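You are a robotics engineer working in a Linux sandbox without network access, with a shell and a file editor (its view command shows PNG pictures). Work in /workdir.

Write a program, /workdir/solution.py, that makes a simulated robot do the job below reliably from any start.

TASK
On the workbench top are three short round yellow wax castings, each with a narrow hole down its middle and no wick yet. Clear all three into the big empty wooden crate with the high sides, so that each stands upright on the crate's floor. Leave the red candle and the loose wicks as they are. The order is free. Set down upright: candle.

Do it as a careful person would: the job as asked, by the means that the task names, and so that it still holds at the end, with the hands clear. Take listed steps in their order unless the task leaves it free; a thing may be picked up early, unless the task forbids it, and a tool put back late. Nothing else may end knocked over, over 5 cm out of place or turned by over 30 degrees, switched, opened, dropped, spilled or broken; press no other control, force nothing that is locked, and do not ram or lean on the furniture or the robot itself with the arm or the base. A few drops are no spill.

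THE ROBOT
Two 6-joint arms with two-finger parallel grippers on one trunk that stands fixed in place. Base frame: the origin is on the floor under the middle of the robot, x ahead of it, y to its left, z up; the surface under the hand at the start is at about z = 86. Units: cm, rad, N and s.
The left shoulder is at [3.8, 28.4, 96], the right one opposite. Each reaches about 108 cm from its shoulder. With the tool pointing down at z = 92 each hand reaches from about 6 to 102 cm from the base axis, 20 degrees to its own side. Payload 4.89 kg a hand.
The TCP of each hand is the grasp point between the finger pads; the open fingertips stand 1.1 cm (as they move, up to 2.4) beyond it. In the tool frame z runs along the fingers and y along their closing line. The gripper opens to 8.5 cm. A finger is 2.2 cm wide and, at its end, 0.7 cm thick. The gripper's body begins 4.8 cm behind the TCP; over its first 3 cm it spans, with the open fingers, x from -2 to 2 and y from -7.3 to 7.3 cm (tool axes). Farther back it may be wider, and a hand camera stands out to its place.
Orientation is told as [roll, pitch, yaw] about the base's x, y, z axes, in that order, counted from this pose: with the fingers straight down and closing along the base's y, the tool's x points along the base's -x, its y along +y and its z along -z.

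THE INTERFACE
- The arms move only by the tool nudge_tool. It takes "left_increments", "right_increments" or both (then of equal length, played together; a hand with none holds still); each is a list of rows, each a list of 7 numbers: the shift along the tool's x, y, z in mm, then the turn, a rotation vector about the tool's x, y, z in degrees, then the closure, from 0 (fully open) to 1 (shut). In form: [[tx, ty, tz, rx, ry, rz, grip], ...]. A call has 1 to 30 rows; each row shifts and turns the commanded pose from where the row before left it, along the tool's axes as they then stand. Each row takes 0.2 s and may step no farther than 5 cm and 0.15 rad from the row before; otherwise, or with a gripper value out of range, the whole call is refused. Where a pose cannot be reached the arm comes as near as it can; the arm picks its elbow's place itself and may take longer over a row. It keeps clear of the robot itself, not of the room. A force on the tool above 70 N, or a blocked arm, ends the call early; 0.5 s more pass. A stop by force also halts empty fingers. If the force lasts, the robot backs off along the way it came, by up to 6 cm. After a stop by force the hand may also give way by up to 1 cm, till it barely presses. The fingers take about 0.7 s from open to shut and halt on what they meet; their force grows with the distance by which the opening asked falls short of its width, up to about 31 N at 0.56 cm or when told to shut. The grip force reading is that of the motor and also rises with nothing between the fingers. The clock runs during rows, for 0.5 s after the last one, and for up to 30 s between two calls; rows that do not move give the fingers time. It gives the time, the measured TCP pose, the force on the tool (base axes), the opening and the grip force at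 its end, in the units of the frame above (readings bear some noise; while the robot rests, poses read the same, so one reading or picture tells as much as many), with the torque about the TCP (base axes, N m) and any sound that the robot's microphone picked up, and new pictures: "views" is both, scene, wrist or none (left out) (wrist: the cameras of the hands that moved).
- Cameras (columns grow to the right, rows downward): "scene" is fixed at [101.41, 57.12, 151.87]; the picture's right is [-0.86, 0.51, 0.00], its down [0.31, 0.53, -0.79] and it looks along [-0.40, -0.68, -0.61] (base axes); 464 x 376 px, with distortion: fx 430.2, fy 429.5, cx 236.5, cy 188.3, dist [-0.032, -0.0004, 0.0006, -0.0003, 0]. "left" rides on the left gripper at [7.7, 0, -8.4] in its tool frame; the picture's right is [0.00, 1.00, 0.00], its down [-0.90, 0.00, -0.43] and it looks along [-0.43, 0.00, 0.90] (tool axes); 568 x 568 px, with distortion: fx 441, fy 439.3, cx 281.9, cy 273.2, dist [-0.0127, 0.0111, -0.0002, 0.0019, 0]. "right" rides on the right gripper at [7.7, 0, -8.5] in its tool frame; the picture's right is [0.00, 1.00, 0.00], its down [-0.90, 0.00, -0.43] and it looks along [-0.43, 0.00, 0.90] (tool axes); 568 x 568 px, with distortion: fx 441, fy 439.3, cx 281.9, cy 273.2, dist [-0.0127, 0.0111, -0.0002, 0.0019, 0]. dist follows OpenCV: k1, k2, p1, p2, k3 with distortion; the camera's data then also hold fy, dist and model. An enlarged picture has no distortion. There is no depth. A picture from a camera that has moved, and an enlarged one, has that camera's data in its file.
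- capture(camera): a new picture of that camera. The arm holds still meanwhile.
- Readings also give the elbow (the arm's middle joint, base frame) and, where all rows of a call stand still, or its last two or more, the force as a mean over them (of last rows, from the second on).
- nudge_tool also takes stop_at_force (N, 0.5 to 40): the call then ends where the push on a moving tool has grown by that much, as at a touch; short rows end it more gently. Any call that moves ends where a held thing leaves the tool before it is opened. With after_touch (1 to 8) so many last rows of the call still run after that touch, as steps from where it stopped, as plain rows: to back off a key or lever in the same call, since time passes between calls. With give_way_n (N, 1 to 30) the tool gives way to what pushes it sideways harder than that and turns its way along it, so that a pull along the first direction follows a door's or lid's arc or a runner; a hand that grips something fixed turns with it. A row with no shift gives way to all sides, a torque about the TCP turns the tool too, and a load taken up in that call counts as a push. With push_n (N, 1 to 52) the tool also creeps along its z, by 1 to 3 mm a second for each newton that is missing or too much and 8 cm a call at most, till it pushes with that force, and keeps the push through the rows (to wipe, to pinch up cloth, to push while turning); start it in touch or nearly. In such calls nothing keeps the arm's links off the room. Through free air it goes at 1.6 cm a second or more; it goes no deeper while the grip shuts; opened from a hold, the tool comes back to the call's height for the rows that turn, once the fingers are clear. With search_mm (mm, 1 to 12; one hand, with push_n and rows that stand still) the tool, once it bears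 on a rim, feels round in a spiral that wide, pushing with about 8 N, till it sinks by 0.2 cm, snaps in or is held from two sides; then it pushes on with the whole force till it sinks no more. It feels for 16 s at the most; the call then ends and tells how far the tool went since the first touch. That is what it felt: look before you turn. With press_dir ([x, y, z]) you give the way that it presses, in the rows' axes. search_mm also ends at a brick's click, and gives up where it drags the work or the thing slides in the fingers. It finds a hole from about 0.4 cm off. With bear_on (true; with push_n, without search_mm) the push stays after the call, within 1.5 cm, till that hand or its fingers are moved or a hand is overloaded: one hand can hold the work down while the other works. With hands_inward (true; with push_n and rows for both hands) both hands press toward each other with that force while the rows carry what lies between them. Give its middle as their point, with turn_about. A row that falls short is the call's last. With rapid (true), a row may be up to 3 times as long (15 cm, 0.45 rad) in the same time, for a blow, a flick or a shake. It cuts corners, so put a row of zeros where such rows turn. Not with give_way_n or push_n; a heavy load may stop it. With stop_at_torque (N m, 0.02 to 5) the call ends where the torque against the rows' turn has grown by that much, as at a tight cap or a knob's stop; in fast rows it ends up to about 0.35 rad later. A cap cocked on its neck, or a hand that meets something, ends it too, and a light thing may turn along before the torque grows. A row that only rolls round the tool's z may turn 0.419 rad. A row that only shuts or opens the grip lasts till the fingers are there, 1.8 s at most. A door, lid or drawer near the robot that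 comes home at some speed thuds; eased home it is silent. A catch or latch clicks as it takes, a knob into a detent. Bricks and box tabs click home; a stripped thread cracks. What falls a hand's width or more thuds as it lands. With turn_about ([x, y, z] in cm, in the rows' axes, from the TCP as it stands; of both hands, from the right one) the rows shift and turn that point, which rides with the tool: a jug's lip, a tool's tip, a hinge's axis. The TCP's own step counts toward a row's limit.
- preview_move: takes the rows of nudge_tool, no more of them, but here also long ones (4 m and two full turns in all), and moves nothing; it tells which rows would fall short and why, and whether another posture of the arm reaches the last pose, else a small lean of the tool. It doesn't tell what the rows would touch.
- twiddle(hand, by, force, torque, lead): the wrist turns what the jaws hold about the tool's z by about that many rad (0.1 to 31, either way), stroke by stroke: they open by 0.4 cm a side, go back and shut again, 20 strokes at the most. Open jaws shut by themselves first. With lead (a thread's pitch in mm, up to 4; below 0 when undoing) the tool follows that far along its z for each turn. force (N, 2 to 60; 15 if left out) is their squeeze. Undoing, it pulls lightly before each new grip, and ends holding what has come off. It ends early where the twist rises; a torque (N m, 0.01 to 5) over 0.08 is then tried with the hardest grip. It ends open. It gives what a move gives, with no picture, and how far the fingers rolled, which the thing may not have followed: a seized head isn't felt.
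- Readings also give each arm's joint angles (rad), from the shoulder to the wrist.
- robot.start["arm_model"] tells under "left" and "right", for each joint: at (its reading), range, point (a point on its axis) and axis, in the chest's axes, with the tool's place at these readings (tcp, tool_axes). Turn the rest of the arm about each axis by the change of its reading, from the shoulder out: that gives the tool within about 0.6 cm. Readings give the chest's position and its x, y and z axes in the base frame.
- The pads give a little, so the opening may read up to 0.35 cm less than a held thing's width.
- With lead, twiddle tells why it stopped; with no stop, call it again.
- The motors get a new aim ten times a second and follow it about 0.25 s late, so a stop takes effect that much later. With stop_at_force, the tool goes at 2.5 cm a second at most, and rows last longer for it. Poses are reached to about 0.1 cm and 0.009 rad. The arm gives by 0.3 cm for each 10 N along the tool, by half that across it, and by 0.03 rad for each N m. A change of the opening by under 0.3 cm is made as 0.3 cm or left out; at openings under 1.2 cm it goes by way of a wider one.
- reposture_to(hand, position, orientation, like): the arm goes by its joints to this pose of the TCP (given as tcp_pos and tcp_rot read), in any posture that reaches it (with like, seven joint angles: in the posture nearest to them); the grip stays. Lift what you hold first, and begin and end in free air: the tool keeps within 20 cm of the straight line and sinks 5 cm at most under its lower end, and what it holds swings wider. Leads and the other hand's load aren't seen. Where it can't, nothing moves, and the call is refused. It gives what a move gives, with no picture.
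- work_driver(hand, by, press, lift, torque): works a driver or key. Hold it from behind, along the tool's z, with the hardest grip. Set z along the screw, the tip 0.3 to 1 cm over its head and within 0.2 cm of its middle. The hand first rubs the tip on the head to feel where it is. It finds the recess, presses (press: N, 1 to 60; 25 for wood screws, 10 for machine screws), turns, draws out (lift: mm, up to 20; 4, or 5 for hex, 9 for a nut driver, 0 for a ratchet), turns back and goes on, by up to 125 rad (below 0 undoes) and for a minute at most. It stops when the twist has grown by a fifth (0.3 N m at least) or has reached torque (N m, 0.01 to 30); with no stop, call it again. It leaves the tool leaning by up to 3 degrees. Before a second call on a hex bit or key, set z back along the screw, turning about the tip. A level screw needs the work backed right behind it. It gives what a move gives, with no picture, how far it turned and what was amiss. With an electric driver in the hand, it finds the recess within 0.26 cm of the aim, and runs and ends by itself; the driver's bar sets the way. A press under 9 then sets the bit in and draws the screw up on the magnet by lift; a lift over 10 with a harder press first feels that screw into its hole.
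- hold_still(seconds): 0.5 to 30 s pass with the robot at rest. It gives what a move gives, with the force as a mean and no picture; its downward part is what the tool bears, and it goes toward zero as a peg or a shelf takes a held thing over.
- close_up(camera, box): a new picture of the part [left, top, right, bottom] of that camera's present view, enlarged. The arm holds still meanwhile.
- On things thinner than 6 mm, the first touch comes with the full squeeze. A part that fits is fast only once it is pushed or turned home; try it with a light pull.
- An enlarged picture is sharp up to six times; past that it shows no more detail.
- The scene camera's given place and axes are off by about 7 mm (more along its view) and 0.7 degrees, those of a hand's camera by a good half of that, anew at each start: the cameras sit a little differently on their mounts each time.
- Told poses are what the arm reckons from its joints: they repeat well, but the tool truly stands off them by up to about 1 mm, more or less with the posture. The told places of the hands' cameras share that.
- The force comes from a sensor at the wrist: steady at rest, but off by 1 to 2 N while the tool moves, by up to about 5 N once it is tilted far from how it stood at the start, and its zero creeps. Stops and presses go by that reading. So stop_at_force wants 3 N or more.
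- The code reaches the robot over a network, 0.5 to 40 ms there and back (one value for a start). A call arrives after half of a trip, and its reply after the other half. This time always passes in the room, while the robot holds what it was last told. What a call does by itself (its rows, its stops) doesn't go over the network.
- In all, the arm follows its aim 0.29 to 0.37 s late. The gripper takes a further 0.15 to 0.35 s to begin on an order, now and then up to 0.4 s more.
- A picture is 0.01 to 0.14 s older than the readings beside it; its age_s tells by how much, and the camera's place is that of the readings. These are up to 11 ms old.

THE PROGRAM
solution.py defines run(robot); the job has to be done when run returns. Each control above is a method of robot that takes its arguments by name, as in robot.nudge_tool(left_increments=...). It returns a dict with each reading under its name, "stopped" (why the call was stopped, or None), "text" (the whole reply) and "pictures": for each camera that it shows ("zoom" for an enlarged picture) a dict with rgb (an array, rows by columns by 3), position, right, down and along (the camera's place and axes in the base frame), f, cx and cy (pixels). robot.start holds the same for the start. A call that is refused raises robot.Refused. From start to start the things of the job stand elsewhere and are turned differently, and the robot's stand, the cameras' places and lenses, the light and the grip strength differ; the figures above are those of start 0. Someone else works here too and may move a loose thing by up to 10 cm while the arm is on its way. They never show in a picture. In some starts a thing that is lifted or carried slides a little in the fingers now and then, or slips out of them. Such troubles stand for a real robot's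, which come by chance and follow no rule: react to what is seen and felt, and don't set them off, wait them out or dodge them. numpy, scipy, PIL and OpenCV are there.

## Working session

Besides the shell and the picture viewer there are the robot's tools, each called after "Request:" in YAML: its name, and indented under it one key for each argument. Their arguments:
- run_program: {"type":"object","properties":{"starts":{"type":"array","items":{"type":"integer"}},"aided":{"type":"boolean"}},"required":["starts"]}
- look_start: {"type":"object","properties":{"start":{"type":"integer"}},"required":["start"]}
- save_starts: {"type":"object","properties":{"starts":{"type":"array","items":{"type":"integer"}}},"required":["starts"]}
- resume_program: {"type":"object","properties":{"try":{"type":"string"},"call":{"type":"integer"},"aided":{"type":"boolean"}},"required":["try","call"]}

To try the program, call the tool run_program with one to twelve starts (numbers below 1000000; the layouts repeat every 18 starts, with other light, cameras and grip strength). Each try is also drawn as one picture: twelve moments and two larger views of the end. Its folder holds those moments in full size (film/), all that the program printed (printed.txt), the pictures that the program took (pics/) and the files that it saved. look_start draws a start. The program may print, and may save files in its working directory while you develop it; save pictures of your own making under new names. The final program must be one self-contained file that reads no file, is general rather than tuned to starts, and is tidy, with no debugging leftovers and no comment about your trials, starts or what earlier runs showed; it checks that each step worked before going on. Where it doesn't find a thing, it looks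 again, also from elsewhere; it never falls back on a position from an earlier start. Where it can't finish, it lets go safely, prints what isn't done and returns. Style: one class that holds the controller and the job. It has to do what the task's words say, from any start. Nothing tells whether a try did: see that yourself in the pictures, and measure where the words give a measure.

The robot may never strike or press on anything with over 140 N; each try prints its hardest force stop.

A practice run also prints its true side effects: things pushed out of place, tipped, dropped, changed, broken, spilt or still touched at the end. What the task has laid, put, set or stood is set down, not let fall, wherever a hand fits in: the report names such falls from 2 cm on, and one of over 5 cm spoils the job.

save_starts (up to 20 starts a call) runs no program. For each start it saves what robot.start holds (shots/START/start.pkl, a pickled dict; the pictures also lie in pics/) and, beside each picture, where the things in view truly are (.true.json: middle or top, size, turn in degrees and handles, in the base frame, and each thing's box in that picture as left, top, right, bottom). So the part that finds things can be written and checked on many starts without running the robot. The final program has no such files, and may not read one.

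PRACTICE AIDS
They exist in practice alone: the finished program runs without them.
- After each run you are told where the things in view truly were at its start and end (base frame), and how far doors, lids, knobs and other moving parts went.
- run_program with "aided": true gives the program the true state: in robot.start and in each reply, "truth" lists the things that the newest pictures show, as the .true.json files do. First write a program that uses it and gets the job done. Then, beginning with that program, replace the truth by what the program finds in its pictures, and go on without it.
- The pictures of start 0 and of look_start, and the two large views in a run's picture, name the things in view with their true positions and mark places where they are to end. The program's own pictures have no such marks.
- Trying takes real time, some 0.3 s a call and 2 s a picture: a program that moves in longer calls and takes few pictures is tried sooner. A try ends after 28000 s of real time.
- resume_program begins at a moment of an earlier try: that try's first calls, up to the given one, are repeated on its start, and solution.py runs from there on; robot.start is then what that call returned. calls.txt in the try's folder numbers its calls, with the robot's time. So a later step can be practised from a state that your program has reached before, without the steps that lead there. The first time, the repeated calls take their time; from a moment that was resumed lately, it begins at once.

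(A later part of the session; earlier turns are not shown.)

View /workdir/m_scene0.png

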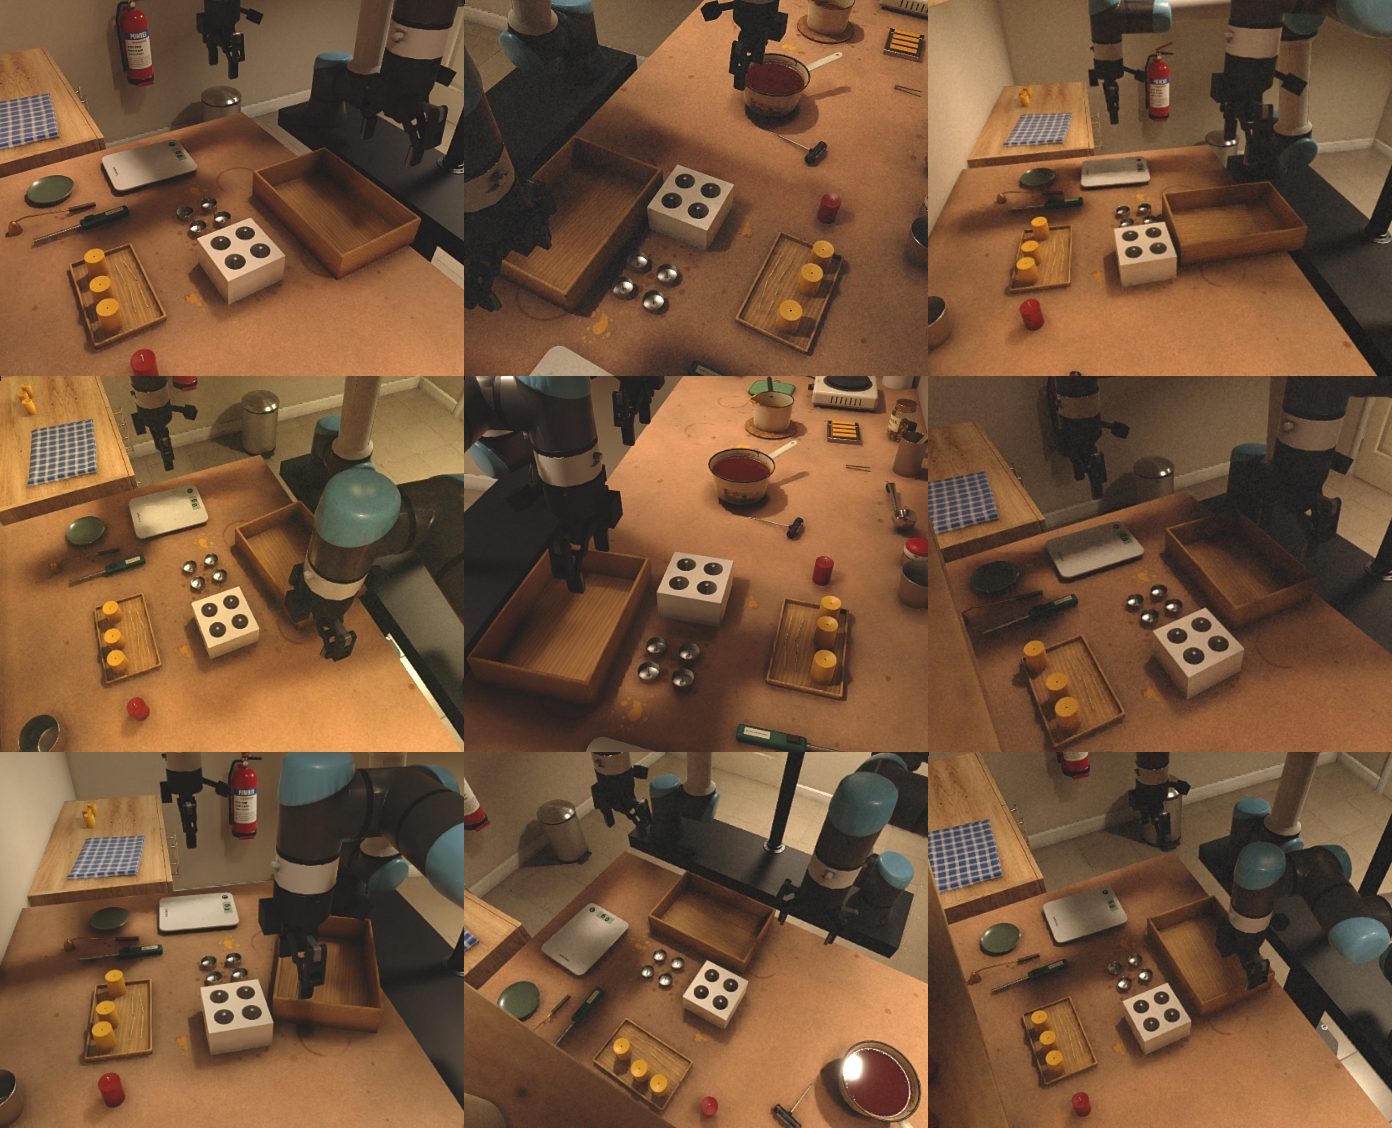

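View /workdir/m_scene1.png

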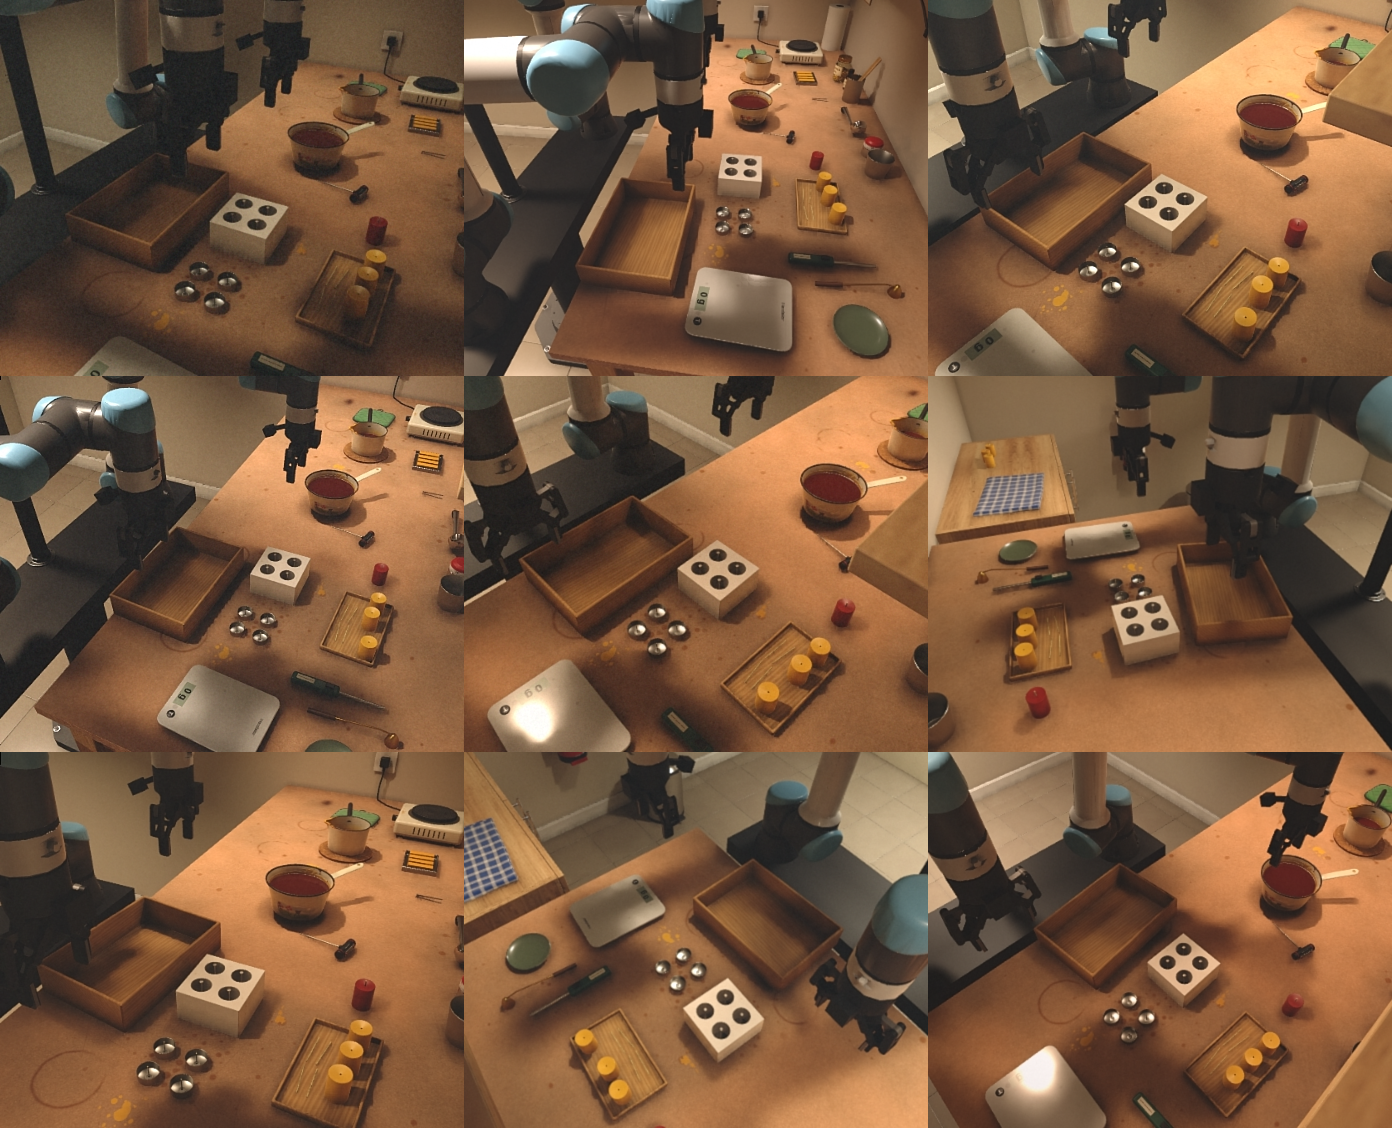

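```bash
cd /workdir; python3 - <<'E'
from PIL import Image
import pickle
for k,cam in enumerate(['left','right']):
    im=Image.new('RGB',(284*6,284*3))
    for s in range(18):
        st=pickle.load(open(f'/workdir/shots/{s}/start.pkl','rb'))
        im.paste(Image.fromarray(st['pictures'][cam]['rgb']).resize((284,284)),((s%6)*284,(s//6)*284))
    im.save(f'/workdir/m_{cam}.png')
im=Image.new('RGB',(464*3,376*2))
for i,s in enumerate([5,7,8,11,13,17]):
    st=pickle.load(open(f'/workdir/shots/{s}/start.pkl','rb'))
    im.paste(Image.fromarray(st['pictures']['scene']['rgb']),((i%3)*464,(i//3)*376))
im.save('m_shelf.png')
for s in range(18):
    st=pickle.load(open(f'/workdir/shots/{s}/start.pkl','rb'))
    p=st['pictures']
    print(s,p['scene']['f'],p['scene']['cx'],p['scene']['dist'],p['left']['f'],p['left']['position']-st['left_tcp_pos'],p['left']['along'])
E
```

```text
0 430.2 236.5 [-0.032  -0.0004  0.0006 -0.0003  0.    ] 441.0 [-7.73  0.04  8.48] [ 4.319e-01  4.000e-04 -9.020e-01]
1 494.5 236.5 [-0.032  -0.0004  0.0006 -0.0003  0.    ] 441.0 [-7.73 -0.01  8.5 ] [ 4.296e-01 -7.000e-04 -9.030e-01]
2 358.2 236.5 [-0.032  -0.0004  0.0006 -0.0003  0.    ] 441.0 [-7.63  0.02  8.45] [ 0.4316 -0.0017 -0.902 ]
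3 371.9 236.5 [-0.032  -0.0004  0.0006 -0.0003  0.    ] 441.0 [-7.73  0.03  8.47] [ 0.4317 -0.0031 -0.902 ]
4 494.5 236.5 [-0.032  -0.0004  0.0006 -0.0003  0.    ] 441.0 [-7.64 -0.04  8.49] [ 0.4317 -0.0011 -0.902 ]
5 431.5 236.5 [-0.032  -0.0004  0.0006 -0.0003  0.    ] 441.0 [-7.66 -0.07  8.47] [ 0.4294 -0.0015 -0.9031]
6 410.4 236.5 [-0.032  -0.0004  0.0006 -0.0003  0.    ] 441.0 [-7.65  0.07  8.45] [ 4.303e-01 -7.000e-04 -9.027e-01]
7 337.5 236.5 [-0.032  -0.0004  0.0006 -0.0003  0.    ] 441.0 [-7.63  0.01  8.48] [ 0.4314  0.     -0.9021]
8 494.5 236.5 [-0.032  -0.0004  0.0006 -0.0003  0.    ] 441.0 [-7.64  0.04  8.5 ] [ 4.313e-01 -1.000e-04 -9.022e-01]
9 433.0 236.5 [-0.032  -0.0004  0.0006 -0.0003  0.    ] 441.0 [-7.61  0.01  8.49] [ 0.4309 -0.     -0.9024]
10 347.4 236.5 [-0.032  -0.0004  0.0006 -0.0003  0.    ] 441.0 [-7.71  0.06  8.5 ] [ 0.4312 -0.0015 -0.9022]
11 443.6 236.5 [-0.032  -0.0004  0.0006 -0.0003  0.    ] 441.0 [-7.66 -0.06  8.49] [ 0.4308  0.0014 -0.9024]
12 494.5 236.5 [-0.032  -0.0004  0.0006 -0.0003  0.    ] 441.0 [-7.7  -0.01  8.48] [ 4.289e-01 -1.000e-04 -9.033e-01]
13 433.0 236.5 [-0.032  -0.0004  0.0006 -0.0003  0.    ] 441.0 [-7.63  0.    8.49] [ 4.297e-01 -1.000e-04 -9.030e-01]
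14 390.3 236.5 [-0.032  -0.0004  0.0006 -0.0003  0.    ] 441.0 [-7.71  0.05  8.5 ] [ 4.301e-01 -6.000e-04 -9.027e-01]
15 486.0 236.5 [-0.032  -0.0004  0.0006 -0.0003  0.    ] 441.0 [-7.62  0.    8.48] [ 4.300e-01  2.000e-04 -9.028e-01]
16 414.7 236.5 [-0.032  -0.0004  0.0006 -0.0003  0.    ] 441.0 [-7.69 -0.04  8.45] [ 4.313e-01  3.000e-04 -9.022e-01]
17 378.3 236.5 [-0.032  -0.0004  0.0006 -0.0003  0.    ] 441.0 [-7.74  0.    8.49] [ 4.307e-01  4.000e-04 -9.025e-01]
```

View /workdir/m_left.png

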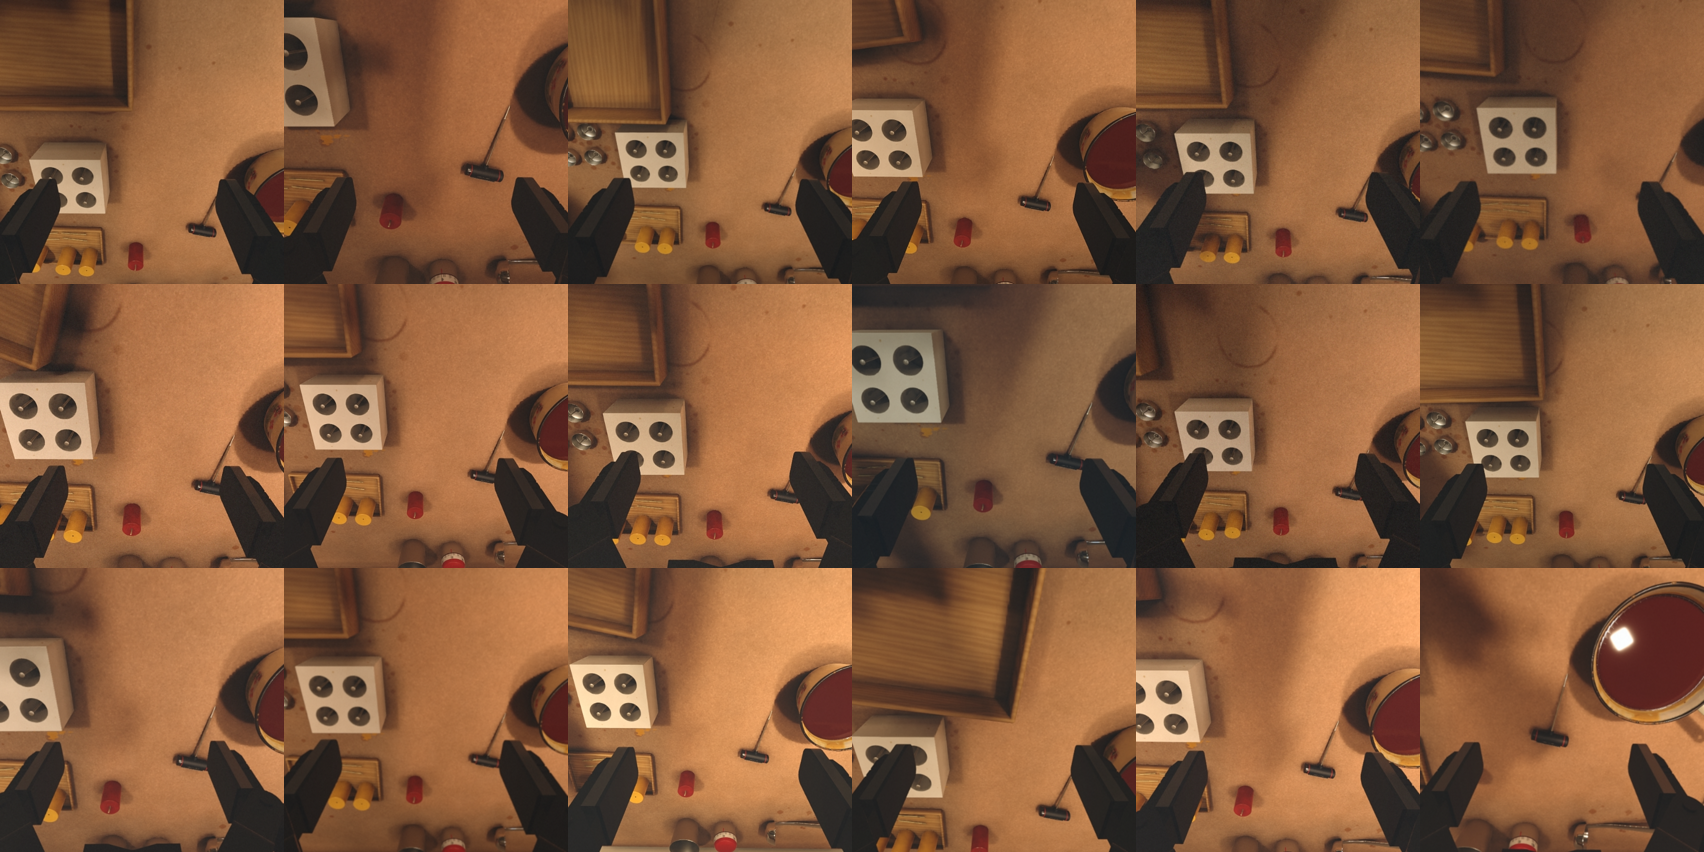

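View /workdir/m_shelf.png

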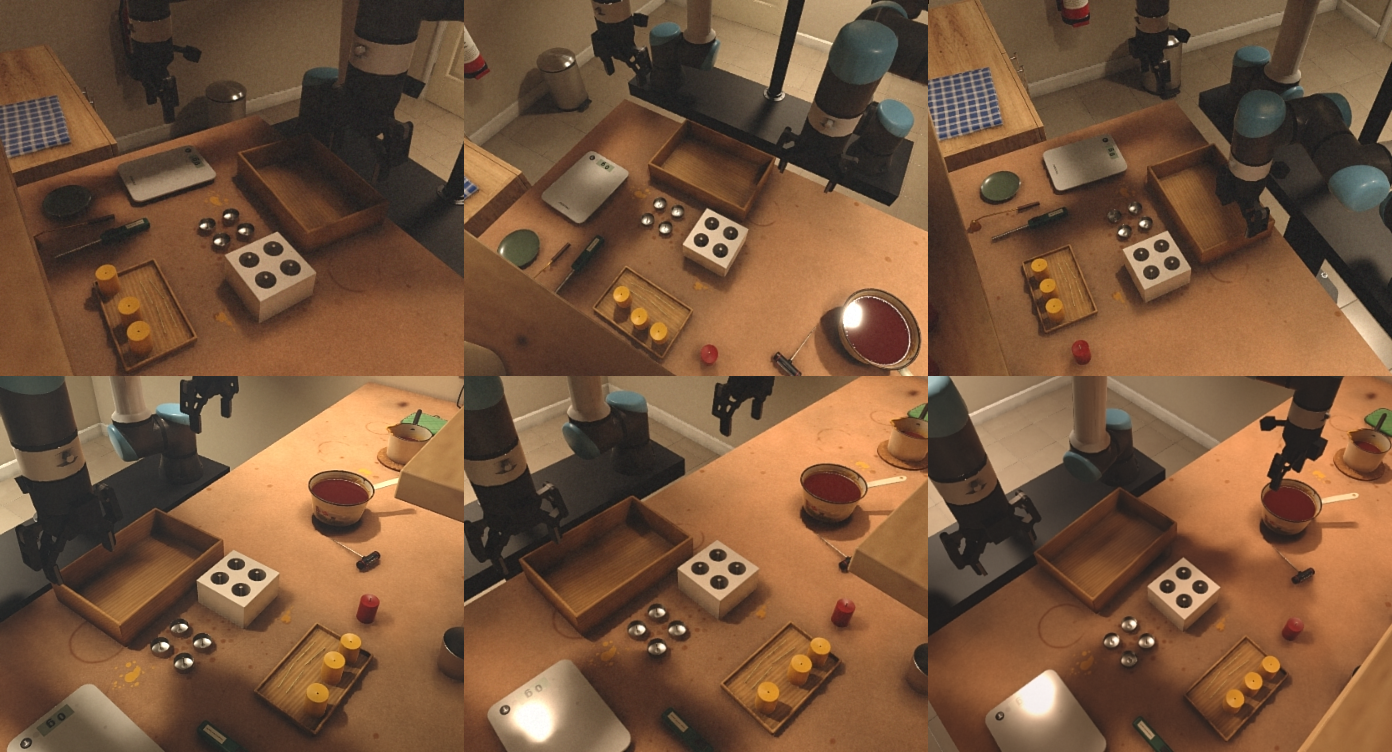

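```bash
cd /workdir; python3 - <<'E'
from PIL import Image
import pickle
im=Image.new('RGB',(1200,800))
for i,(s,b) in enumerate([(11,(364,20,464,170)),(13,(364,110,464,260))]):
    st=pickle.load(open(f'/workdir/shots/{s}/start.pkl','rb'))
    im.paste(Image.fromarray(st['pictures']['scene']['rgb']).crop(b).resize((500,750),Image.BICUBIC),(i*600,0))
im.save('m_shelf2.png')
E
```

```text
(no output)
```

View /workdir/m_shelf2.png

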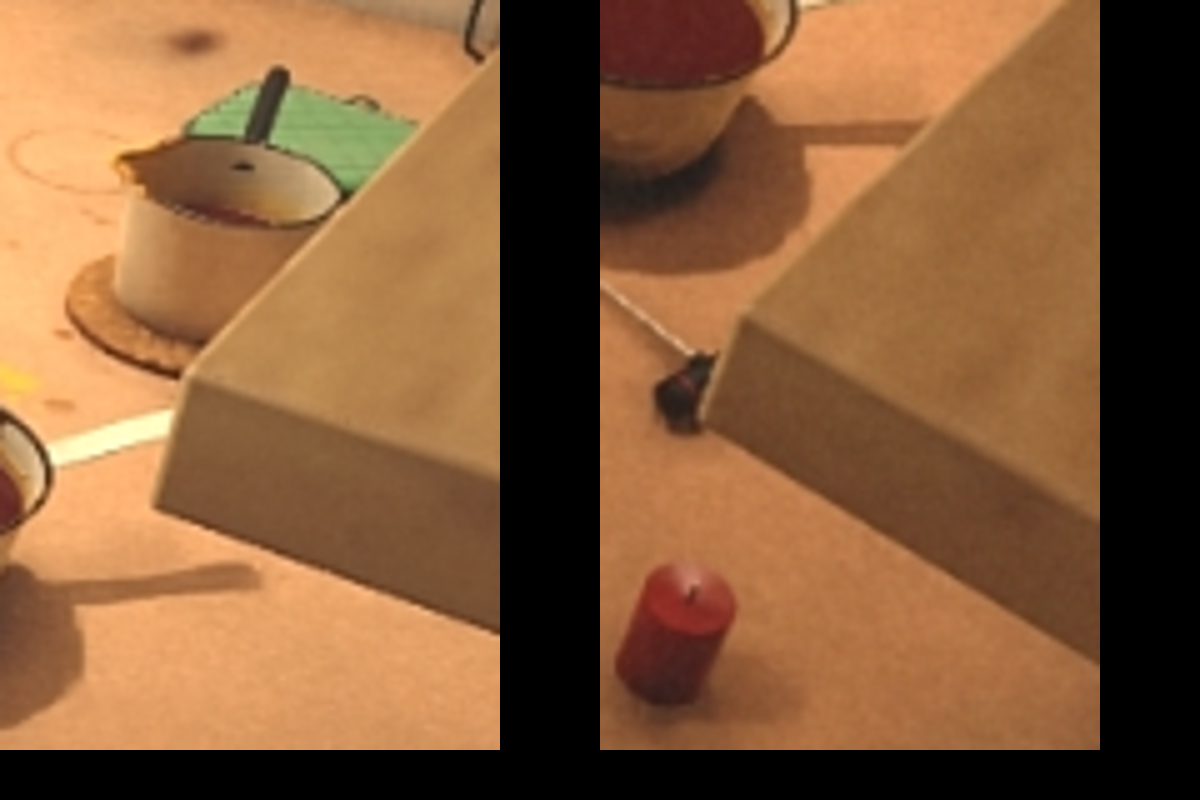

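```bash
cd /workdir; cat > geo.py <<'E'
import numpy as np,pickle,cv2,json
def load(s): return pickle.load(open(f'/workdir/shots/{s}/start.pkl','rb'))
def ray(p,u,v):
    K=np.array([[p['f'],0,p['cx']],[0,p.get('fy',p['f']),p['cy']],[0,0,1.]])
    x,y=cv2.undistortPoints(np.array([[[u,v]]],float),K,np.array(p.get('dist',np.zeros(5)),float))[0,0]
    d=np.array(p['along'])+x*np.array(p['right'])+y*np.array(p['down'])
    return d/np.linalg.norm(d)
E
python3 - <<'E'
from geo import *
M={11:(60.5,3),13:(65.5,18),5:(55.5,3),7:(65.5,13),8:(65.5,8),17:(60.5,18)}
def R(s,u,v):
    p=load(s)['pictures']['scene']; o=p['position']-np.array([*M[s],0]); return o,ray(p,u,v)
for nm,a,b in [('top',(364+188/5,20+372/5),(364+145/5,110+315/5)),('bot',(364+155/5,20+508/5),(364+103/5,110+425/5))]:
    A=np.zeros((3,3));B=np.zeros(3)
    for o,d in [R(11,*a),R(13,*b)]:
        P=np.eye(3)-np.outer(d,d);A+=P;B+=P@o
    print(nm,np.linalg.solve(A,B))
for s,pts in {5:[(12,180),(70,375)],7:[(0,240),(200,375)],8:[(0,140),(85,375)],17:[(463,270),(385,375)],11:[(402,94),(463,31)],13:[(393,173),(456,110)]}.items():
    for uv in pts:
        o,d=R(s,*uv)
        print(s,[ (z,round((o+d*(z-o[2])/d[2])[0],1)) for z in (125,130,135,140,145,150)])
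E
```

```text
top [ 34.31374622 -28.49894217 143.1128187 ]
bot [ 34.32050876 -28.42445771 141.0947066 ]
5 [(125, np.float64(34.9)), (130, np.float64(34.6)), (135, np.float64(34.3)), (140, np.float64(34.0)), (145, np.float64(33.8)), (150, np.float64(33.5))]
5 [(125, np.float64(35.5)), (130, np.float64(35.1)), (135, np.float64(34.7)), (140, np.float64(34.3)), (145, np.float64(33.9)), (150, np.float64(33.6))]
7 [(125, np.float64(34.5)), (130, np.float64(34.6)), (135, np.float64(34.8)), (140, np.float64(35.0)), (145, np.float64(35.1)), (150, np.float64(35.3))]
7 [(125, np.float64(34.6)), (130, np.float64(34.7)), (135, np.float64(34.9)), (140, np.float64(35.0)), (145, np.float64(35.2)), (150, np.float64(35.3))]
8 [(125, np.float64(39.5)), (130, np.float64(38.7)), (135, np.float64(37.9)), (140, np.float64(37.1)), (145, np.float64(36.3)), (150, np.float64(35.5))]
8 [(125, np.float64(36.9)), (130, np.float64(36.3)), (135, np.float64(35.7)), (140, np.float64(35.1)), (145, np.float64(34.5)), (150, np.float64(33.9))]
17 [(125, np.float64(38.3)), (130, np.float64(37.5)), (135, np.float64(36.8)), (140, np.float64(36.1)), (145, np.float64(35.4)), (150, np.float64(34.6))]
17 [(125, np.float64(38.1)), (130, np.float64(37.4)), (135, np.float64(36.7)), (140, np.float64(36.0)), (145, np.float64(35.3)), (150, np.float64(34.6))]
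11 [(125, np.float64(25.6)), (130, np.float64(27.9)), (135, np.float64(30.2)), (140, np.float64(32.5)), (145, np.float64(34.8)), (150, np.float64(37.1))]
11 [(125, np.float64(25.9)), (130, np.float64(28.2)), (135, np.float64(30.4)), (140, np.float64(32.7)), (145, np.float64(34.9)), (150, np.float64(37.2))]
13 [(125, np.float64(28.7)), (130, np.float64(30.4)), (135, np.float64(32.0)), (140, np.float64(33.6)), (145, np.float64(35.3)), (150, np.float64(36.9))]
13 [(125, np.float64(28.6)), (130, np.float64(30.3)), (135, np.float64(31.9)), (140, np.float64(33.6)), (145, np.float64(35.2)), (150, np.float64(36.9))]
```

```bash
cd /workdir; mkdir -p dev; cat > solution.py <<'E'
import numpy as np, pickle
from scipy.spatial.transform import Rotation as Rot
R0=np.diag([-1.,1,-1]); UP=np.array([0,0,1.])
def rot(yaw,lean): return Rot.from_euler('xyz',[0,lean,yaw]).as_matrix()@R0
def wrap(a): return (a+np.pi)%(2*np.pi)-np.pi
D=np.radians
class J:
    def __init__(s,robot):
        s.r=robot; s.now=dict(robot.start); s.grip={'left':0.,'right':0.}; s.log=[]
    def pose(s,h):
        return np.array(s.now[h+'_tcp_pos']),Rot.from_euler('xyz',s.now[h+'_tcp_rot']).as_matrix()@R0
    def kin(s,h,pos,R):
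        sg=1 if h=='left' else -1
        B=np.array([6,42*sg,96.]); W=pos-24.2*R[:,2]-B
        az=np.arctan2(W[1],W[0])+sg*np.arcsin(13.4/np.hypot(W[0],W[1]))
        n=np.array([-np.sin(az),np.cos(az),0]); a=np.cross(R[:,2],n); a/=np.linalg.norm(a)
        w1=W-10*a; w1-=n*(w1@n)
        roll=np.arctan2(np.cross(-a,R[:,0])@-R[:,2],-a@R[:,0])
        return np.linalg.norm(w1),roll,az
    def yaw(s,h,pos,R):
        _,roll,az=s.kin(h,pos,R); y=np.arctan2(-R[0,1],R[1,1])
        return az+roll+wrap(y-az-roll)
    def rows(s,h,pos,yaw,lean,step=4.,n=None):
        p0,Ra=s.pose(h); y0=s.yaw(h,p0,Ra); l0=np.arctan2(Ra[2,0],-Ra[2,2]); y1=s.yaw(h,pos,rot(yaw,lean))
        n=n or int(max(1,np.ceil(np.linalg.norm(pos-p0)/step),np.ceil(np.hypot(y1-y0,lean-l0)/0.135)))
        out=[];p,R=p0,Ra
        for i in range(1,n+1):
            t=i/n; q=p0+(pos-p0)*t; Q=rot(y0+(y1-y0)*t,l0+(lean-l0)*t)
            out.append([*(10*R.T@(q-p)),*np.degrees(Rot.from_matrix(R.T@Q).as_rotvec()),s.grip[h]]); p,R=q,Q
        return [[float(x) for x in r] for r in out]
    def go(s,h,pos,yaw,lean,step=4.,**kw):
        pos=np.array(pos,float); rows=s.rows(h,pos,yaw,lean,step)
        for i in range(0,len(rows),30):
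            r=s.r.nudge_tool(**{h+'_increments':rows[i:i+30]},**kw); s.now.update(r)
        p,R=s.pose(h)
        print(h,'go',pos.round(1),round(np.degrees(yaw)),round(np.degrees(lean)),'err',(p-pos).round(2),round(np.degrees(Rot.from_matrix(R.T@rot(yaw,lean)).magnitude()),2),'kin',np.round(s.kin(h,p,R),2),'q7',s.now[h+'_joint angles'][6],'F',s.now[h+'_contact_force'],'op',s.now[h+'_opening'],s.now[h+'_gripper_force'],r['stopped'],'t',s.now['clock'],r.get('sound'))
    def jaws(s,h,w):
        s.grip[h]=float(np.clip(1-w/8.5,0,1))
        r=s.r.nudge_tool(**{h+'_increments':[[0,0,0,0,0,0,s.grip[h]]]}); s.now.update(r)
        print('jaws',w,s.now[h+'_opening'],s.now[h+'_gripper_force'],s.now[h+'_contact_force'],r['stopped'],s.now['clock'])
    def look(s,cam,tag):
        r=s.r.capture(camera=cam); s.now.update(r)
        s.log.append(dict(tag=tag,cam=cam,pic=r['pictures'][cam],truth=r.get('truth'),read={k:v for k,v in s.now.items() if k.startswith(('left','right'))}))
        c=[t for t in r['truth'] if t['name']=='unwicked candle']
        print('look',tag,[(t['centre'],t['tilt']) for t in c],[(t.get('top'),t['yaw']) for t in r['truth'] if t['name']=='wax crate' and 'top' in t])
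        return r['truth']
    def run(s):
        T=s.r.start['truth']
        print(type(T), T if isinstance(T,dict) else len(T))
        cs=sorted([t['centre'] for t in T if t['name']=='unwicked candle'],key=lambda c:c[1])
        h='left' if cs[1][1]>0 else 'right'; o='right' if h=='left' else 'left'; sg=1 if h=='left' else -1
        s.go(o,[42,-sg*45,118],0,0)
        s.go(h,[42,0,125],sg*D(90),D(25)); T=s.look(h,'crate'); s.look('scene','scene')
        cr=[t for t in T if t['name']=='wax crate' and 'top' in t][0]
        s.go(h,[72,sg*5,112],sg*D(130),D(35)); s.look(h,'survey')
        for k,c in enumerate(cs[::-sg]):
            yaw=sg*D(130); lean=D(32); R=rot(yaw,lean)
            s.jaws(h,6.0)
            g=np.array(c)+[0,0,1.6]
            s.go(h,g-12*R[:,2],yaw,lean); T=s.look(h,'hover')
            c=min([t['centre'] for t in T if t['name']=='unwicked candle'],key=lambda x:np.linalg.norm(np.array(x)-c)); g=np.array(c)+[0,0,1.6]
            s.go(h,g-5*R[:,2],yaw,lean); T=s.look(h,'pre')
            c=min([t['centre'] for t in T if t['name']=='unwicked candle'],key=lambda x:np.linalg.norm(np.array(x)-c)); g=np.array(c)+[0,0,1.6]
            s.go(h,g,yaw,lean,1.,stop_at_force=6); s.look(h,'around')
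            s.jaws(h,0); s.look(h,'gripped')
            s.go(h,g+[0,0,3],yaw,lean,1.5); s.look(h,'lifted')
            s.go(h,g+[-5,0,10],yaw,lean)
            a=D(cr['yaw']); ax=np.array([np.cos(a),np.sin(a),0]); ax*=-sg*np.sign(ax[1]+1e-9)
            t=np.array(cr['top'])+ax*(1-k)*8.5+[0,0,4.2]
            yaw=sg*D(90)
            s.go(h,t+[0,0,10],yaw,lean); s.look(h,'over')
            s.go(h,t+[0,0,1.5],yaw,lean,2)
            s.go(h,t-[0,0,1.],yaw,lean,.2,stop_at_force=4); print(s.now['text']); s.look(h,'down')
            s.jaws(h,6.5); p,R=s.pose(h)
            s.go(h,p-12*R[:,2],yaw,lean); s.look(h,'placed')
        s.go(h,[42,0,125],sg*D(90),D(25)); T=s.look(h,'end')
def run(robot):
    j=J(robot)
    try: j.run()
    finally: pickle.dump(j.log,open('log.pkl','wb'))
E
```

```text
(no output)
```

Request:
run_program:
  starts: [0]
  aided: true

```text
start 0: the program ran to its end; ended at 78 s after 68 calls; force stops 0; side effects: nail came off; blank was dropped, not set down; picture: runs/002_start0/film.png
truly, at the start (base frame, cm): unwicked candle middle [96.8, 8.0, 89.0], turned -90.0 degrees; wax crate top [44.3, 4.1, 86.3], turned 90.0 degrees; unwicked candle middle [96.4, 2.4, 89.0], turned -59.0 degrees; unwicked candle middle [95.4, -4.9, 89.0], turned -18.0 degrees; kitchen scale tare button middle [64.1, -40.1, 87.9], slid to -0.0 (shut 0.0, open 0.2); wicked tealight cup middle [66.9, -12.3, 87.3], turned -90.0 degrees; nail middle [67.7, 10.8, 90.2], turned -90.0 degrees; kitchen scale middle [73.0, -35.0, 86.9], turned -93.0 degrees; wax crate middle [44.3, 4.1, 89.5], turned 90.0 degrees; wicked tealight cup middle [66.5, -6.5, 87.3], turned -90.0 degrees; nail middle [67.7, 5.2, 90.2], turned -90.0 degrees; wicked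 tealight cup middle [73.1, -12.3, 87.3], turned -90.0 degrees; nail middle [73.3, 10.8, 90.2], turned -90.0 degrees; silicone candle mould middle [70.5, 8.0, 89.4], turned -90.0 degrees; wicked tealight cup middle [72.7, -6.5, 87.3], turned -90.0 degrees; nail middle [73.3, 5.2, 90.2], turned -90.0 degrees
truly, at the end (base frame, cm): unwicked candle middle [42.3, -3.8, 89.0], turned -119.0 degrees; wax crate top [41.4, 4.8, 86.3], turned 94.0 degrees; unwicked candle middle [41.3, 4.7, 89.0], turned -95.0 degrees; unwicked candle middle [58.8, 9.6, 88.6], turned -62.0 degrees; wax crate middle [41.4, 4.8, 89.5], turned 94.0 degrees; kitchen scale tare button middle [64.1, -40.1, 87.9], slid to -0.0 (shut 0.0, open 0.2); nail middle [67.0, 5.8, 90.0], turned -79.0 degrees; nail middle [67.7, 10.8, 90.2], turned -90.0 degrees; kitchen scale middle [73.0, -35.0, 86.9], turned -93.0 degrees
truly, parts that move: kitchen scale tare button slides from 0 (shut) to 2 (open) mm: -0 at the start, -0 to -0 on the way, -0 at the end; second mould cavity slides from 0 (shut) to 0 (open) mm: -0 at the start, -0 to -0 on the way, -0 at the end; fourth mould cavity slides from 0 (shut) to 0 (open) mm: -0 at the start, -0 to -0 on the way, -0 at the end; third mould cavity slides from 0 (shut) to 0 (open) mm: -0 at the start, -0 to -0 on the way, -0 at the end; first mould cavity slides from 0 (shut) to 0 (open) mm: -0 at the start, -0 to -0 on the way, -0 at the end; lighter trigger slides from 0 (shut) to 5 (open) mm: -0 at the start, -0 to -0 on the way, -0 at the end
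0.6] 130 32 err [ 0.    0.06 -0.13] 0.48 kin [77.54  2.63 -0.29] q7 2.628 F [0.1, 1.2, -1.4] op 3.67 30.5 None t 64.0 None
left go [ 44.3  12.6 100.5] 90 32 err [ 1.8  -0.8  -0.11] 1.75 kin [39.33  1.72 -0.09] q7 1.716 F [0.1, 1.1, -1.1] op 0.4 1.3 stopped in row 13 (left hand): the held thing left the tool; the commanded pose is now the measured one t 67.1 None
look over [([41.8, -4.1, 89.0], 0), ([40.5, 4.3, 89.0], 0), ([58.8, 9.6, 88.6], 0)] [([40.4, 4.4, 86.3], 97.0)]
left go [44.3 12.6 92. ] 90 32 err [-0.02 -0.02  0.06] 0.21 kin [33.56  1.67 -0.08] q7 1.669 F [0.1, 1.2, -0.9] op 0.0 24.9 None t 68.7 None
left go [44.3 12.6 89.5] 90 32 err [-0.02  0.05  0.1 ] 0.32 kin [32.4   1.66 -0.08] q7 1.665 F [-1.0, 0.4, 0.1] op 0.0 25.3 stopped in row 13 (left hand): the force on the tool changed by as much as was asked; the commanded pose now lies on the row's line, as far along as the tool got t 72.1 None
clock: 72.1
left_tcp_pos: [44.28, 12.65, 89.6]
left_tcp_rot: [0.0, 0.564, 1.572]
left_contact_force: [-1.0, 0.4, 0.1]
left_ft_torque: [-0.06, -0.06, 0.08]
left_opening: 0.0
left_gripper_force: 25.3
left_joint angles: [0.079, 0.068, 0.0, 2.33, 2.449, 1.011, 1.665]
left_elbow: [8.81, 41.11, 138.4]
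right_tcp_pos: [41.98, -44.94, 118.0]
right_tcp_rot: [-0.002, 0.0, 0.0]
right_contact_force: [0.5, 0.0, -0.3]
right_ft_torque: [0.0, 0.07, 0.0]
right_opening: 8.53
right_gripper_force: 0.1
right_joint angles: [-0.461, -0.365, 0.0, 1.77, 1.405, 1.571, -0.461]
right_elbow: [-7.32, -34.59, 135.69]
left joints allow a turn about the tool's z of: [4.712, -1.396]
chest position: [0.0, 0.01, 96.01]
chest axes: [[1.0, 0.0, 0.0], [0.0, 1.0, 0.0], [0.0, 0.0, 1.0]]
stopped in row 13 (left hand): the force on the tool changed by as much as was asked; the commanded pose now lies on the row's line, as far along as the tool got
look down [([41.8, -4.1, 89.0], 0), ([40.5, 4.3, 89.0], 0), ([58.8, 9.6, 88.6], 0)] [([40.4, 4.4, 86.3], 97.0)]
jaws 6.5 6.48 0.1 [-0.7, 0.3, -0.7] None 73.9
left go [44.2 19.  99.8] 90 32 err [ 0.1   0.07 -0.06] 0.22 kin [36.93  1.46  0.09] q7 1.463 F [-0.2, 0.7, -1.2] op 6.48 0.1 None t 75.3 None
look placed [([42.3, -3.8, 89.0], 0), ([41.3, 4.7, 89.0], 0), ([58.8, 9.6, 88.6], 0)] [([41.4, 4.8, 86.3], 94.0)]
left go [ 42.   0. 125.] 90 25 err [ 0.05 -0.    0.06] 0.45 kin [61.23  2.04 -0.44] q7 2.046 F [0.3, 0.6, -0.6] op 6.48 0.0 None t 77.6 None
look end [([42.3, -3.8, 89.0], 0), ([41.3, 4.7, 89.0], 0), ([58.8, 9.6, 88.6], 0)] [([41.4, 4.8, 86.3], 94.0)]
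```

```bash
cd /workdir; ls runs/002_start0 runs/002_start0/pics | head -30; grep -E '^(left|right) go|^jaws|^look' runs/002_start0/printed.txt | cut -c1-230 | head -60
```

```text
runs/002_start0:
calls.txt
film
film.png
log.pkl
pics
printed.txt
solution.py

runs/002_start0/pics:
000_left.json
000_left.png
000_right.json
000_right.png
000_scene.json
000_scene.png
004_left.json
004_left.png
005_scene.json
005_scene.png
007_left.json
007_left.png
011_left.json
011_left.png
013_left.json
013_left.png
015_left.json
015_left.png
018_left.json
018_left.png
right go [ 42. -45. 118.] 0 0 err [-0.03  0.06 -0.01] 0.21 kin [51.78  0.46 -0.46] q7 -0.464 F [0.4, 0.4, -0.2] op 8.53 0.1 None t 2.0 None
left go [ 42.   0. 125.] 90 25 err [-0.01 -0.03 -0.05] 0.15 kin [60.88  2.05 -0.44] q7 2.049 F [0.3, 0.7, -1.0] op 8.53 0.1 None t 5.3 None
look crate [([96.8, 8.0, 89.0], 0), ([96.4, 2.4, 89.0], 0), ([95.4, -4.9, 89.0], 0)] [([44.3, 4.1, 86.3], 90.0)]
look scene [([96.8, 8.0, 89.0], 0), ([96.4, 2.4, 89.0], 0), ([95.4, -4.9, 89.0], 0)] [([44.3, 4.1, 86.3], 90.0)]
left go [ 72.   5. 112.] 130 35 err [-0.05  0.08  0.01] 0.29 kin [61.15  2.58 -0.22] q7 2.578 F [0.6, 1.0, -0.6] op 8.53 0.1 None t 7.7 None
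look survey [([96.8, 8.0, 89.0], 0), ([96.4, 2.4, 89.0], 0), ([95.4, -4.9, 89.0], 0)] [([44.3, 4.1, 86.3], 90.0)]
jaws 6.0 6.05 0.0 [-0.5, 1.0, -0.5] None 9.1
left go [ 92.7  12.9 100.8] 130 32 err [ 0.03 -0.03  0.12] 0.3 kin [ 7.371e+01  2.420e+00 -7.000e-02] q7 2.423 F [-0.5, 0.7, -0.4] op 6.05 0.1 None t 11.2 None
look hover [([96.8, 8.0, 89.0], 0), ([96.4, 2.4, 89.0], 0), ([95.4, -4.9, 89.0], 0)] [([44.3, 4.1, 86.3], 90.0)]
left go [95.1 10.  94.8] 130 32 err [-0.04  0.02  0.02] 0.43 kin [75.13  2.46 -0.11] q7 2.463 F [0.0, 0.5, -0.4] op 6.05 0.1 None t 12.2 None
look pre [([96.8, 8.0, 89.0], 0), ([96.4, 2.4, 89.0], 0), ([95.4, -4.9, 89.0], 0)] [([44.3, 4.1, 86.3], 90.0)]
left go [96.8  8.  90.6] 130 32 err [ 0.06  0.   -0.13] 0.26 kin [76.79  2.47 -0.13] q7 2.473 F [0.6, 1.0, -0.6] op 6.05 0.0 None t 14.9 None
look around [([96.8, 8.0, 89.0], 0), ([96.4, 2.4, 89.0], 0), ([95.4, -4.9, 89.0], 0)] [([44.3, 4.1, 86.3], 90.0)]
jaws 0 3.71 30.6 [-0.6, 1.9, -0.8] None 16.9
look gripped [([96.9, 8.0, 89.0], 0), ([96.4, 2.4, 89.0], 0), ([95.4, -4.9, 89.0], 0)] [([44.3, 4.1, 86.3], 90.0)]
left go [96.8  8.  93.6] 130 32 err [0.03 0.02 0.04] 0.26 kin [77.27  2.47 -0.13] q7 2.473 F [0.2, 0.8, -2.1] op 3.71 0.1 None t 18.1 None
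look lifted [([96.9, 8.0, 89.8], 0), ([96.4, 2.4, 89.0], 0), ([95.4, -4.9, 89.0], 0)] [([44.3, 4.1, 86.3], 90.0)]
left go [ 91.8   8.  100.6] 130 32 err [-0.09  0.01 -0.1 ] 0.51 kin [73.78  2.49 -0.14] q7 2.492 F [-1.2, 1.6, -2.0] op 3.67 29.8 None t 19.4 None
left go [ 44.3  -4.4 100.5] 90 32 err [-0.08  0.11  0.22] 0.36 kin [45.34  2.09 -0.45] q7 2.089 F [0.3, -0.1, -1.1] op 3.67 29.9 None t 22.6 None
look over [([44.2, -4.5, 96.0], 2), ([96.4, 2.4, 89.0], 0), ([95.4, -4.9, 89.0], 0)] [([44.3, 4.1, 86.3], 90.0)]
left go [44.3 -4.4 92. ] 90 32 err [ 0.15 -0.05  1.11] 0.84 kin [42.12  2.08 -0.45] q7 2.084 F [-0.8, -0.4, 26.5] op 3.67 30.2 None t 24.2 None
left go [44.3 -4.4 89.5] 90 32 err [ 0.12 -0.05  3.53] 0.75 kin [42.1   2.09 -0.45] q7 2.086 F [-0.6, 0.2, -1.0] op 3.67 28.8 stopped in row 1 (left hand): the force on the tool changed by as much as was asked; the commanded pose 
look down [([44.5, -4.6, 89.0], 0), ([96.4, 2.4, 89.0], 0), ([95.4, -4.9, 89.0], 0)] [([44.3, 4.1, 86.3], 90.0)]
jaws 6.5 6.48 0.0 [-0.6, 0.9, -1.3] None 26.3
left go [ 44.5   2.  103.2] 90 32 err [-0.06 -0.    0.03] 0.41 kin [43.8   1.96 -0.33] q7 1.958 F [-0.1, -0.2, -1.3] op 6.48 0.1 None t 27.8 None
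look placed [([44.5, -4.5, 89.0], 0), ([96.4, 2.4, 89.0], 0), ([95.4, -4.9, 89.0], 0)] [([44.3, 4.1, 86.3], 90.0)]
jaws 6.0 6.01 0.0 [-0.2, -0.3, -1.4] None 28.8
left go [ 92.3   7.3 100.8] 130 32 err [ 0.03 -0.08  0.09] 0.42 kin [74.84  2.49 -0.14] q7 2.492 F [0.0, 0.6, -0.4] op 6.01 0.0 None t 32.0 None
look hover [([44.5, -4.5, 89.0], 0), ([96.4, 2.4, 89.0], 0), ([95.4, -4.9, 89.0], 0)] [([44.3, 4.1, 86.3], 90.0)]
left go [94.7  4.4 94.8] 130 32 err [ 0.01  0.01 -0.02] 0.3 kin [76.5   2.52 -0.17] q7 2.519 F [-0.2, 1.4, -0.9] op 6.01 0.0 None t 33.0 None
look pre [([44.5, -4.5, 89.0], 0), ([96.4, 2.4, 89.0], 0), ([95.4, -4.9, 89.0], 0)] [([44.3, 4.1, 86.3], 90.0)]
left go [96.4  2.4 90.6] 130 32 err [-0.01 -0.04 -0.04] 0.46 kin [78.04  2.55 -0.2 ] q7 2.548 F [-0.3, 1.4, -0.3] op 5.98 0.0 None t 35.7 None
look around [([44.5, -4.5, 89.0], 0), ([96.4, 2.4, 89.0], 0), ([95.4, -4.9, 89.0], 0)] [([44.3, 4.1, 86.3], 90.0)]
jaws 0 3.67 30.9 [-0.1, 1.3, 0.2] None 37.5
look gripped [([44.5, -4.5, 89.0], 0), ([96.4, 2.4, 89.0], 0), ([95.4, -4.9, 89.0], 0)] [([44.3, 4.1, 86.3], 90.0)]
left go [96.4  2.4 93.6] 130 32 err [ 0.03  0.06 -0.04] 0.2 kin [78.56  2.54 -0.19] q7 2.538 F [0.4, 1.5, -2.5] op 3.67 30.5 None t 38.7 None
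look lifted [([44.5, -4.5, 89.0], 0), ([96.4, 2.5, 92.0], 0), ([95.4, -4.9, 89.0], 0)] [([44.3, 4.1, 86.3], 90.0)]
left go [ 91.4   2.4 100.6] 130 32 err [ 0.   -0.03 -0.01] 0.33 kin [75.66  2.55 -0.21] q7 2.552 F [0.8, 1.4, -1.9] op 3.67 30.8 None t 40.0 None
left go [ 44.3   4.1 100.5] 90 32 err [-0.04 -0.15  0.02] 0.36 kin [41.08  1.91 -0.29] q7 1.911 F [0.2, 1.1, -1.1] op 3.67 30.5 None t 43.0 None
look over [([44.5, -4.5, 89.0], 0), ([44.3, 3.9, 99.0], 0), ([95.4, -4.9, 89.0], 0)] [([44.3, 4.1, 86.3], 90.0)]
left go [44.3  4.1 92. ] 90 32 err [0.07 0.02 0.04] 0.3 kin [37.06  1.89 -0.28] q7 1.894 F [-0.3, 1.0, -1.3] op 3.67 30.6 None t 44.6 None
left go [44.3  4.1 89.5] 90 32 err [-0.02 -0.1   1.05] 0.3 kin [36.48  1.9  -0.28] q7 1.897 F [0.3, 0.0, -0.9] op 3.67 30.8 stopped in row 10 (left hand): the force on the tool changed by as much as was asked; the commanded pose n
look down [([44.5, -4.5, 89.0], 0), ([44.3, 4.0, 89.0], 0), ([95.4, -4.9, 89.0], 0)] [([44.3, 4.1, 86.3], 90.0)]
jaws 6.5 6.48 0.0 [-0.2, 0.0, -1.0] None 48.4
left go [ 44.3  10.4 100.7] 90 32 err [-0.06  0.04  0.06] 0.46 kin [38.94  1.74 -0.14] q7 1.74 F [-0.3, 0.4, -0.3] op 6.48 0.1 None t 49.6 None
look placed [([44.5, -4.5, 89.0], 0), ([44.3, 4.0, 89.0], 0), ([95.4, -4.9, 89.0], 0)] [([44.3, 4.1, 86.3], 90.0)]
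jaws 6.0 6.01 0.1 [0.0, -0.1, -0.7] None 50.9
left go [ 91.3  -0.  100.8] 130 32 err [ 0.02 -0.08 -0.06] 0.45 kin [76.56  2.58 -0.23] q7 2.574 F [0.6, 1.3, -0.8] op 6.01 0.0 None t 54.9 None
look hover [([44.5, -4.5, 89.0], 0), ([44.3, 4.0, 89.0], 0), ([95.4, -4.9, 89.0], 0)] [([44.3, 4.1, 86.3], 90.0)]
left go [93.7 -2.9 94.8] 130 32 err [ 0.01 -0.01 -0.06] 0.49 kin [78.2   2.61 -0.26] q7 2.606 F [0.6, 1.3, -0.4] op 6.01 0.1 None t 56.8 None
look pre [([44.5, -4.5, 89.0], 0), ([44.3, 4.0, 89.0], 0), ([95.4, -4.9, 89.0], 0)] [([44.3, 4.1, 86.3], 90.0)]
left go [95.4 -4.9 90.6] 130 32 err [ 0.01  0.06 -0.02] 0.37 kin [80.1   2.62 -0.28] q7 2.623 F [0.4, 1.6, -0.3] op 6.01 0.0 None t 59.5 None
look around [([44.5, -4.5, 89.0], 0), ([44.3, 4.0, 89.0], 0), ([95.4, -4.9, 89.0], 0)] [([44.3, 4.1, 86.3], 90.0)]
jaws 0 3.67 30.3 [0.5, 1.6, -0.4] None 61.5
look gripped [([44.5, -4.5, 89.0], 0), ([44.3, 4.0, 89.0], 0), ([95.4, -4.9, 89.0], 0)] [([44.3, 4.1, 86.3], 90.0)]
left go [95.4 -4.9 93.6] 130 32 err [-0.01 -0.07  0.06] 0.29 kin [80.43  2.63 -0.28] q7 2.625 F [0.5, 1.8, -1.2] op 3.67 15.8 None t 62.7 None
look lifted [([44.5, -4.5, 89.0], 0), ([44.3, 4.0, 89.0], 0), ([95.7, -5.3, 89.0], 0)] [([44.3, 4.1, 86.3], 90.0)]
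left go [ 90.4  -4.9 100.6] 130 32 err [ 0.    0.06 -0.13] 0.48 kin [77.54  2.63 -0.29] q7 2.628 F [0.1, 1.2, -1.4] op 3.67 30.5 None t 64.0 None
left go [ 44.3  12.6 100.5] 90 32 err [ 1.8  -0.8  -0.11] 1.75 kin [39.33  1.72 -0.09] q7 1.716 F [0.1, 1.1, -1.1] op 0.4 1.3 stopped in row 13 (left hand): the held thing left the tool; the commanded pose is now the measured one 
look over [([41.8, -4.1, 89.0], 0), ([40.5, 4.3, 89.0], 0), ([58.8, 9.6, 88.6], 0)] [([40.4, 4.4, 86.3], 97.0)]
```

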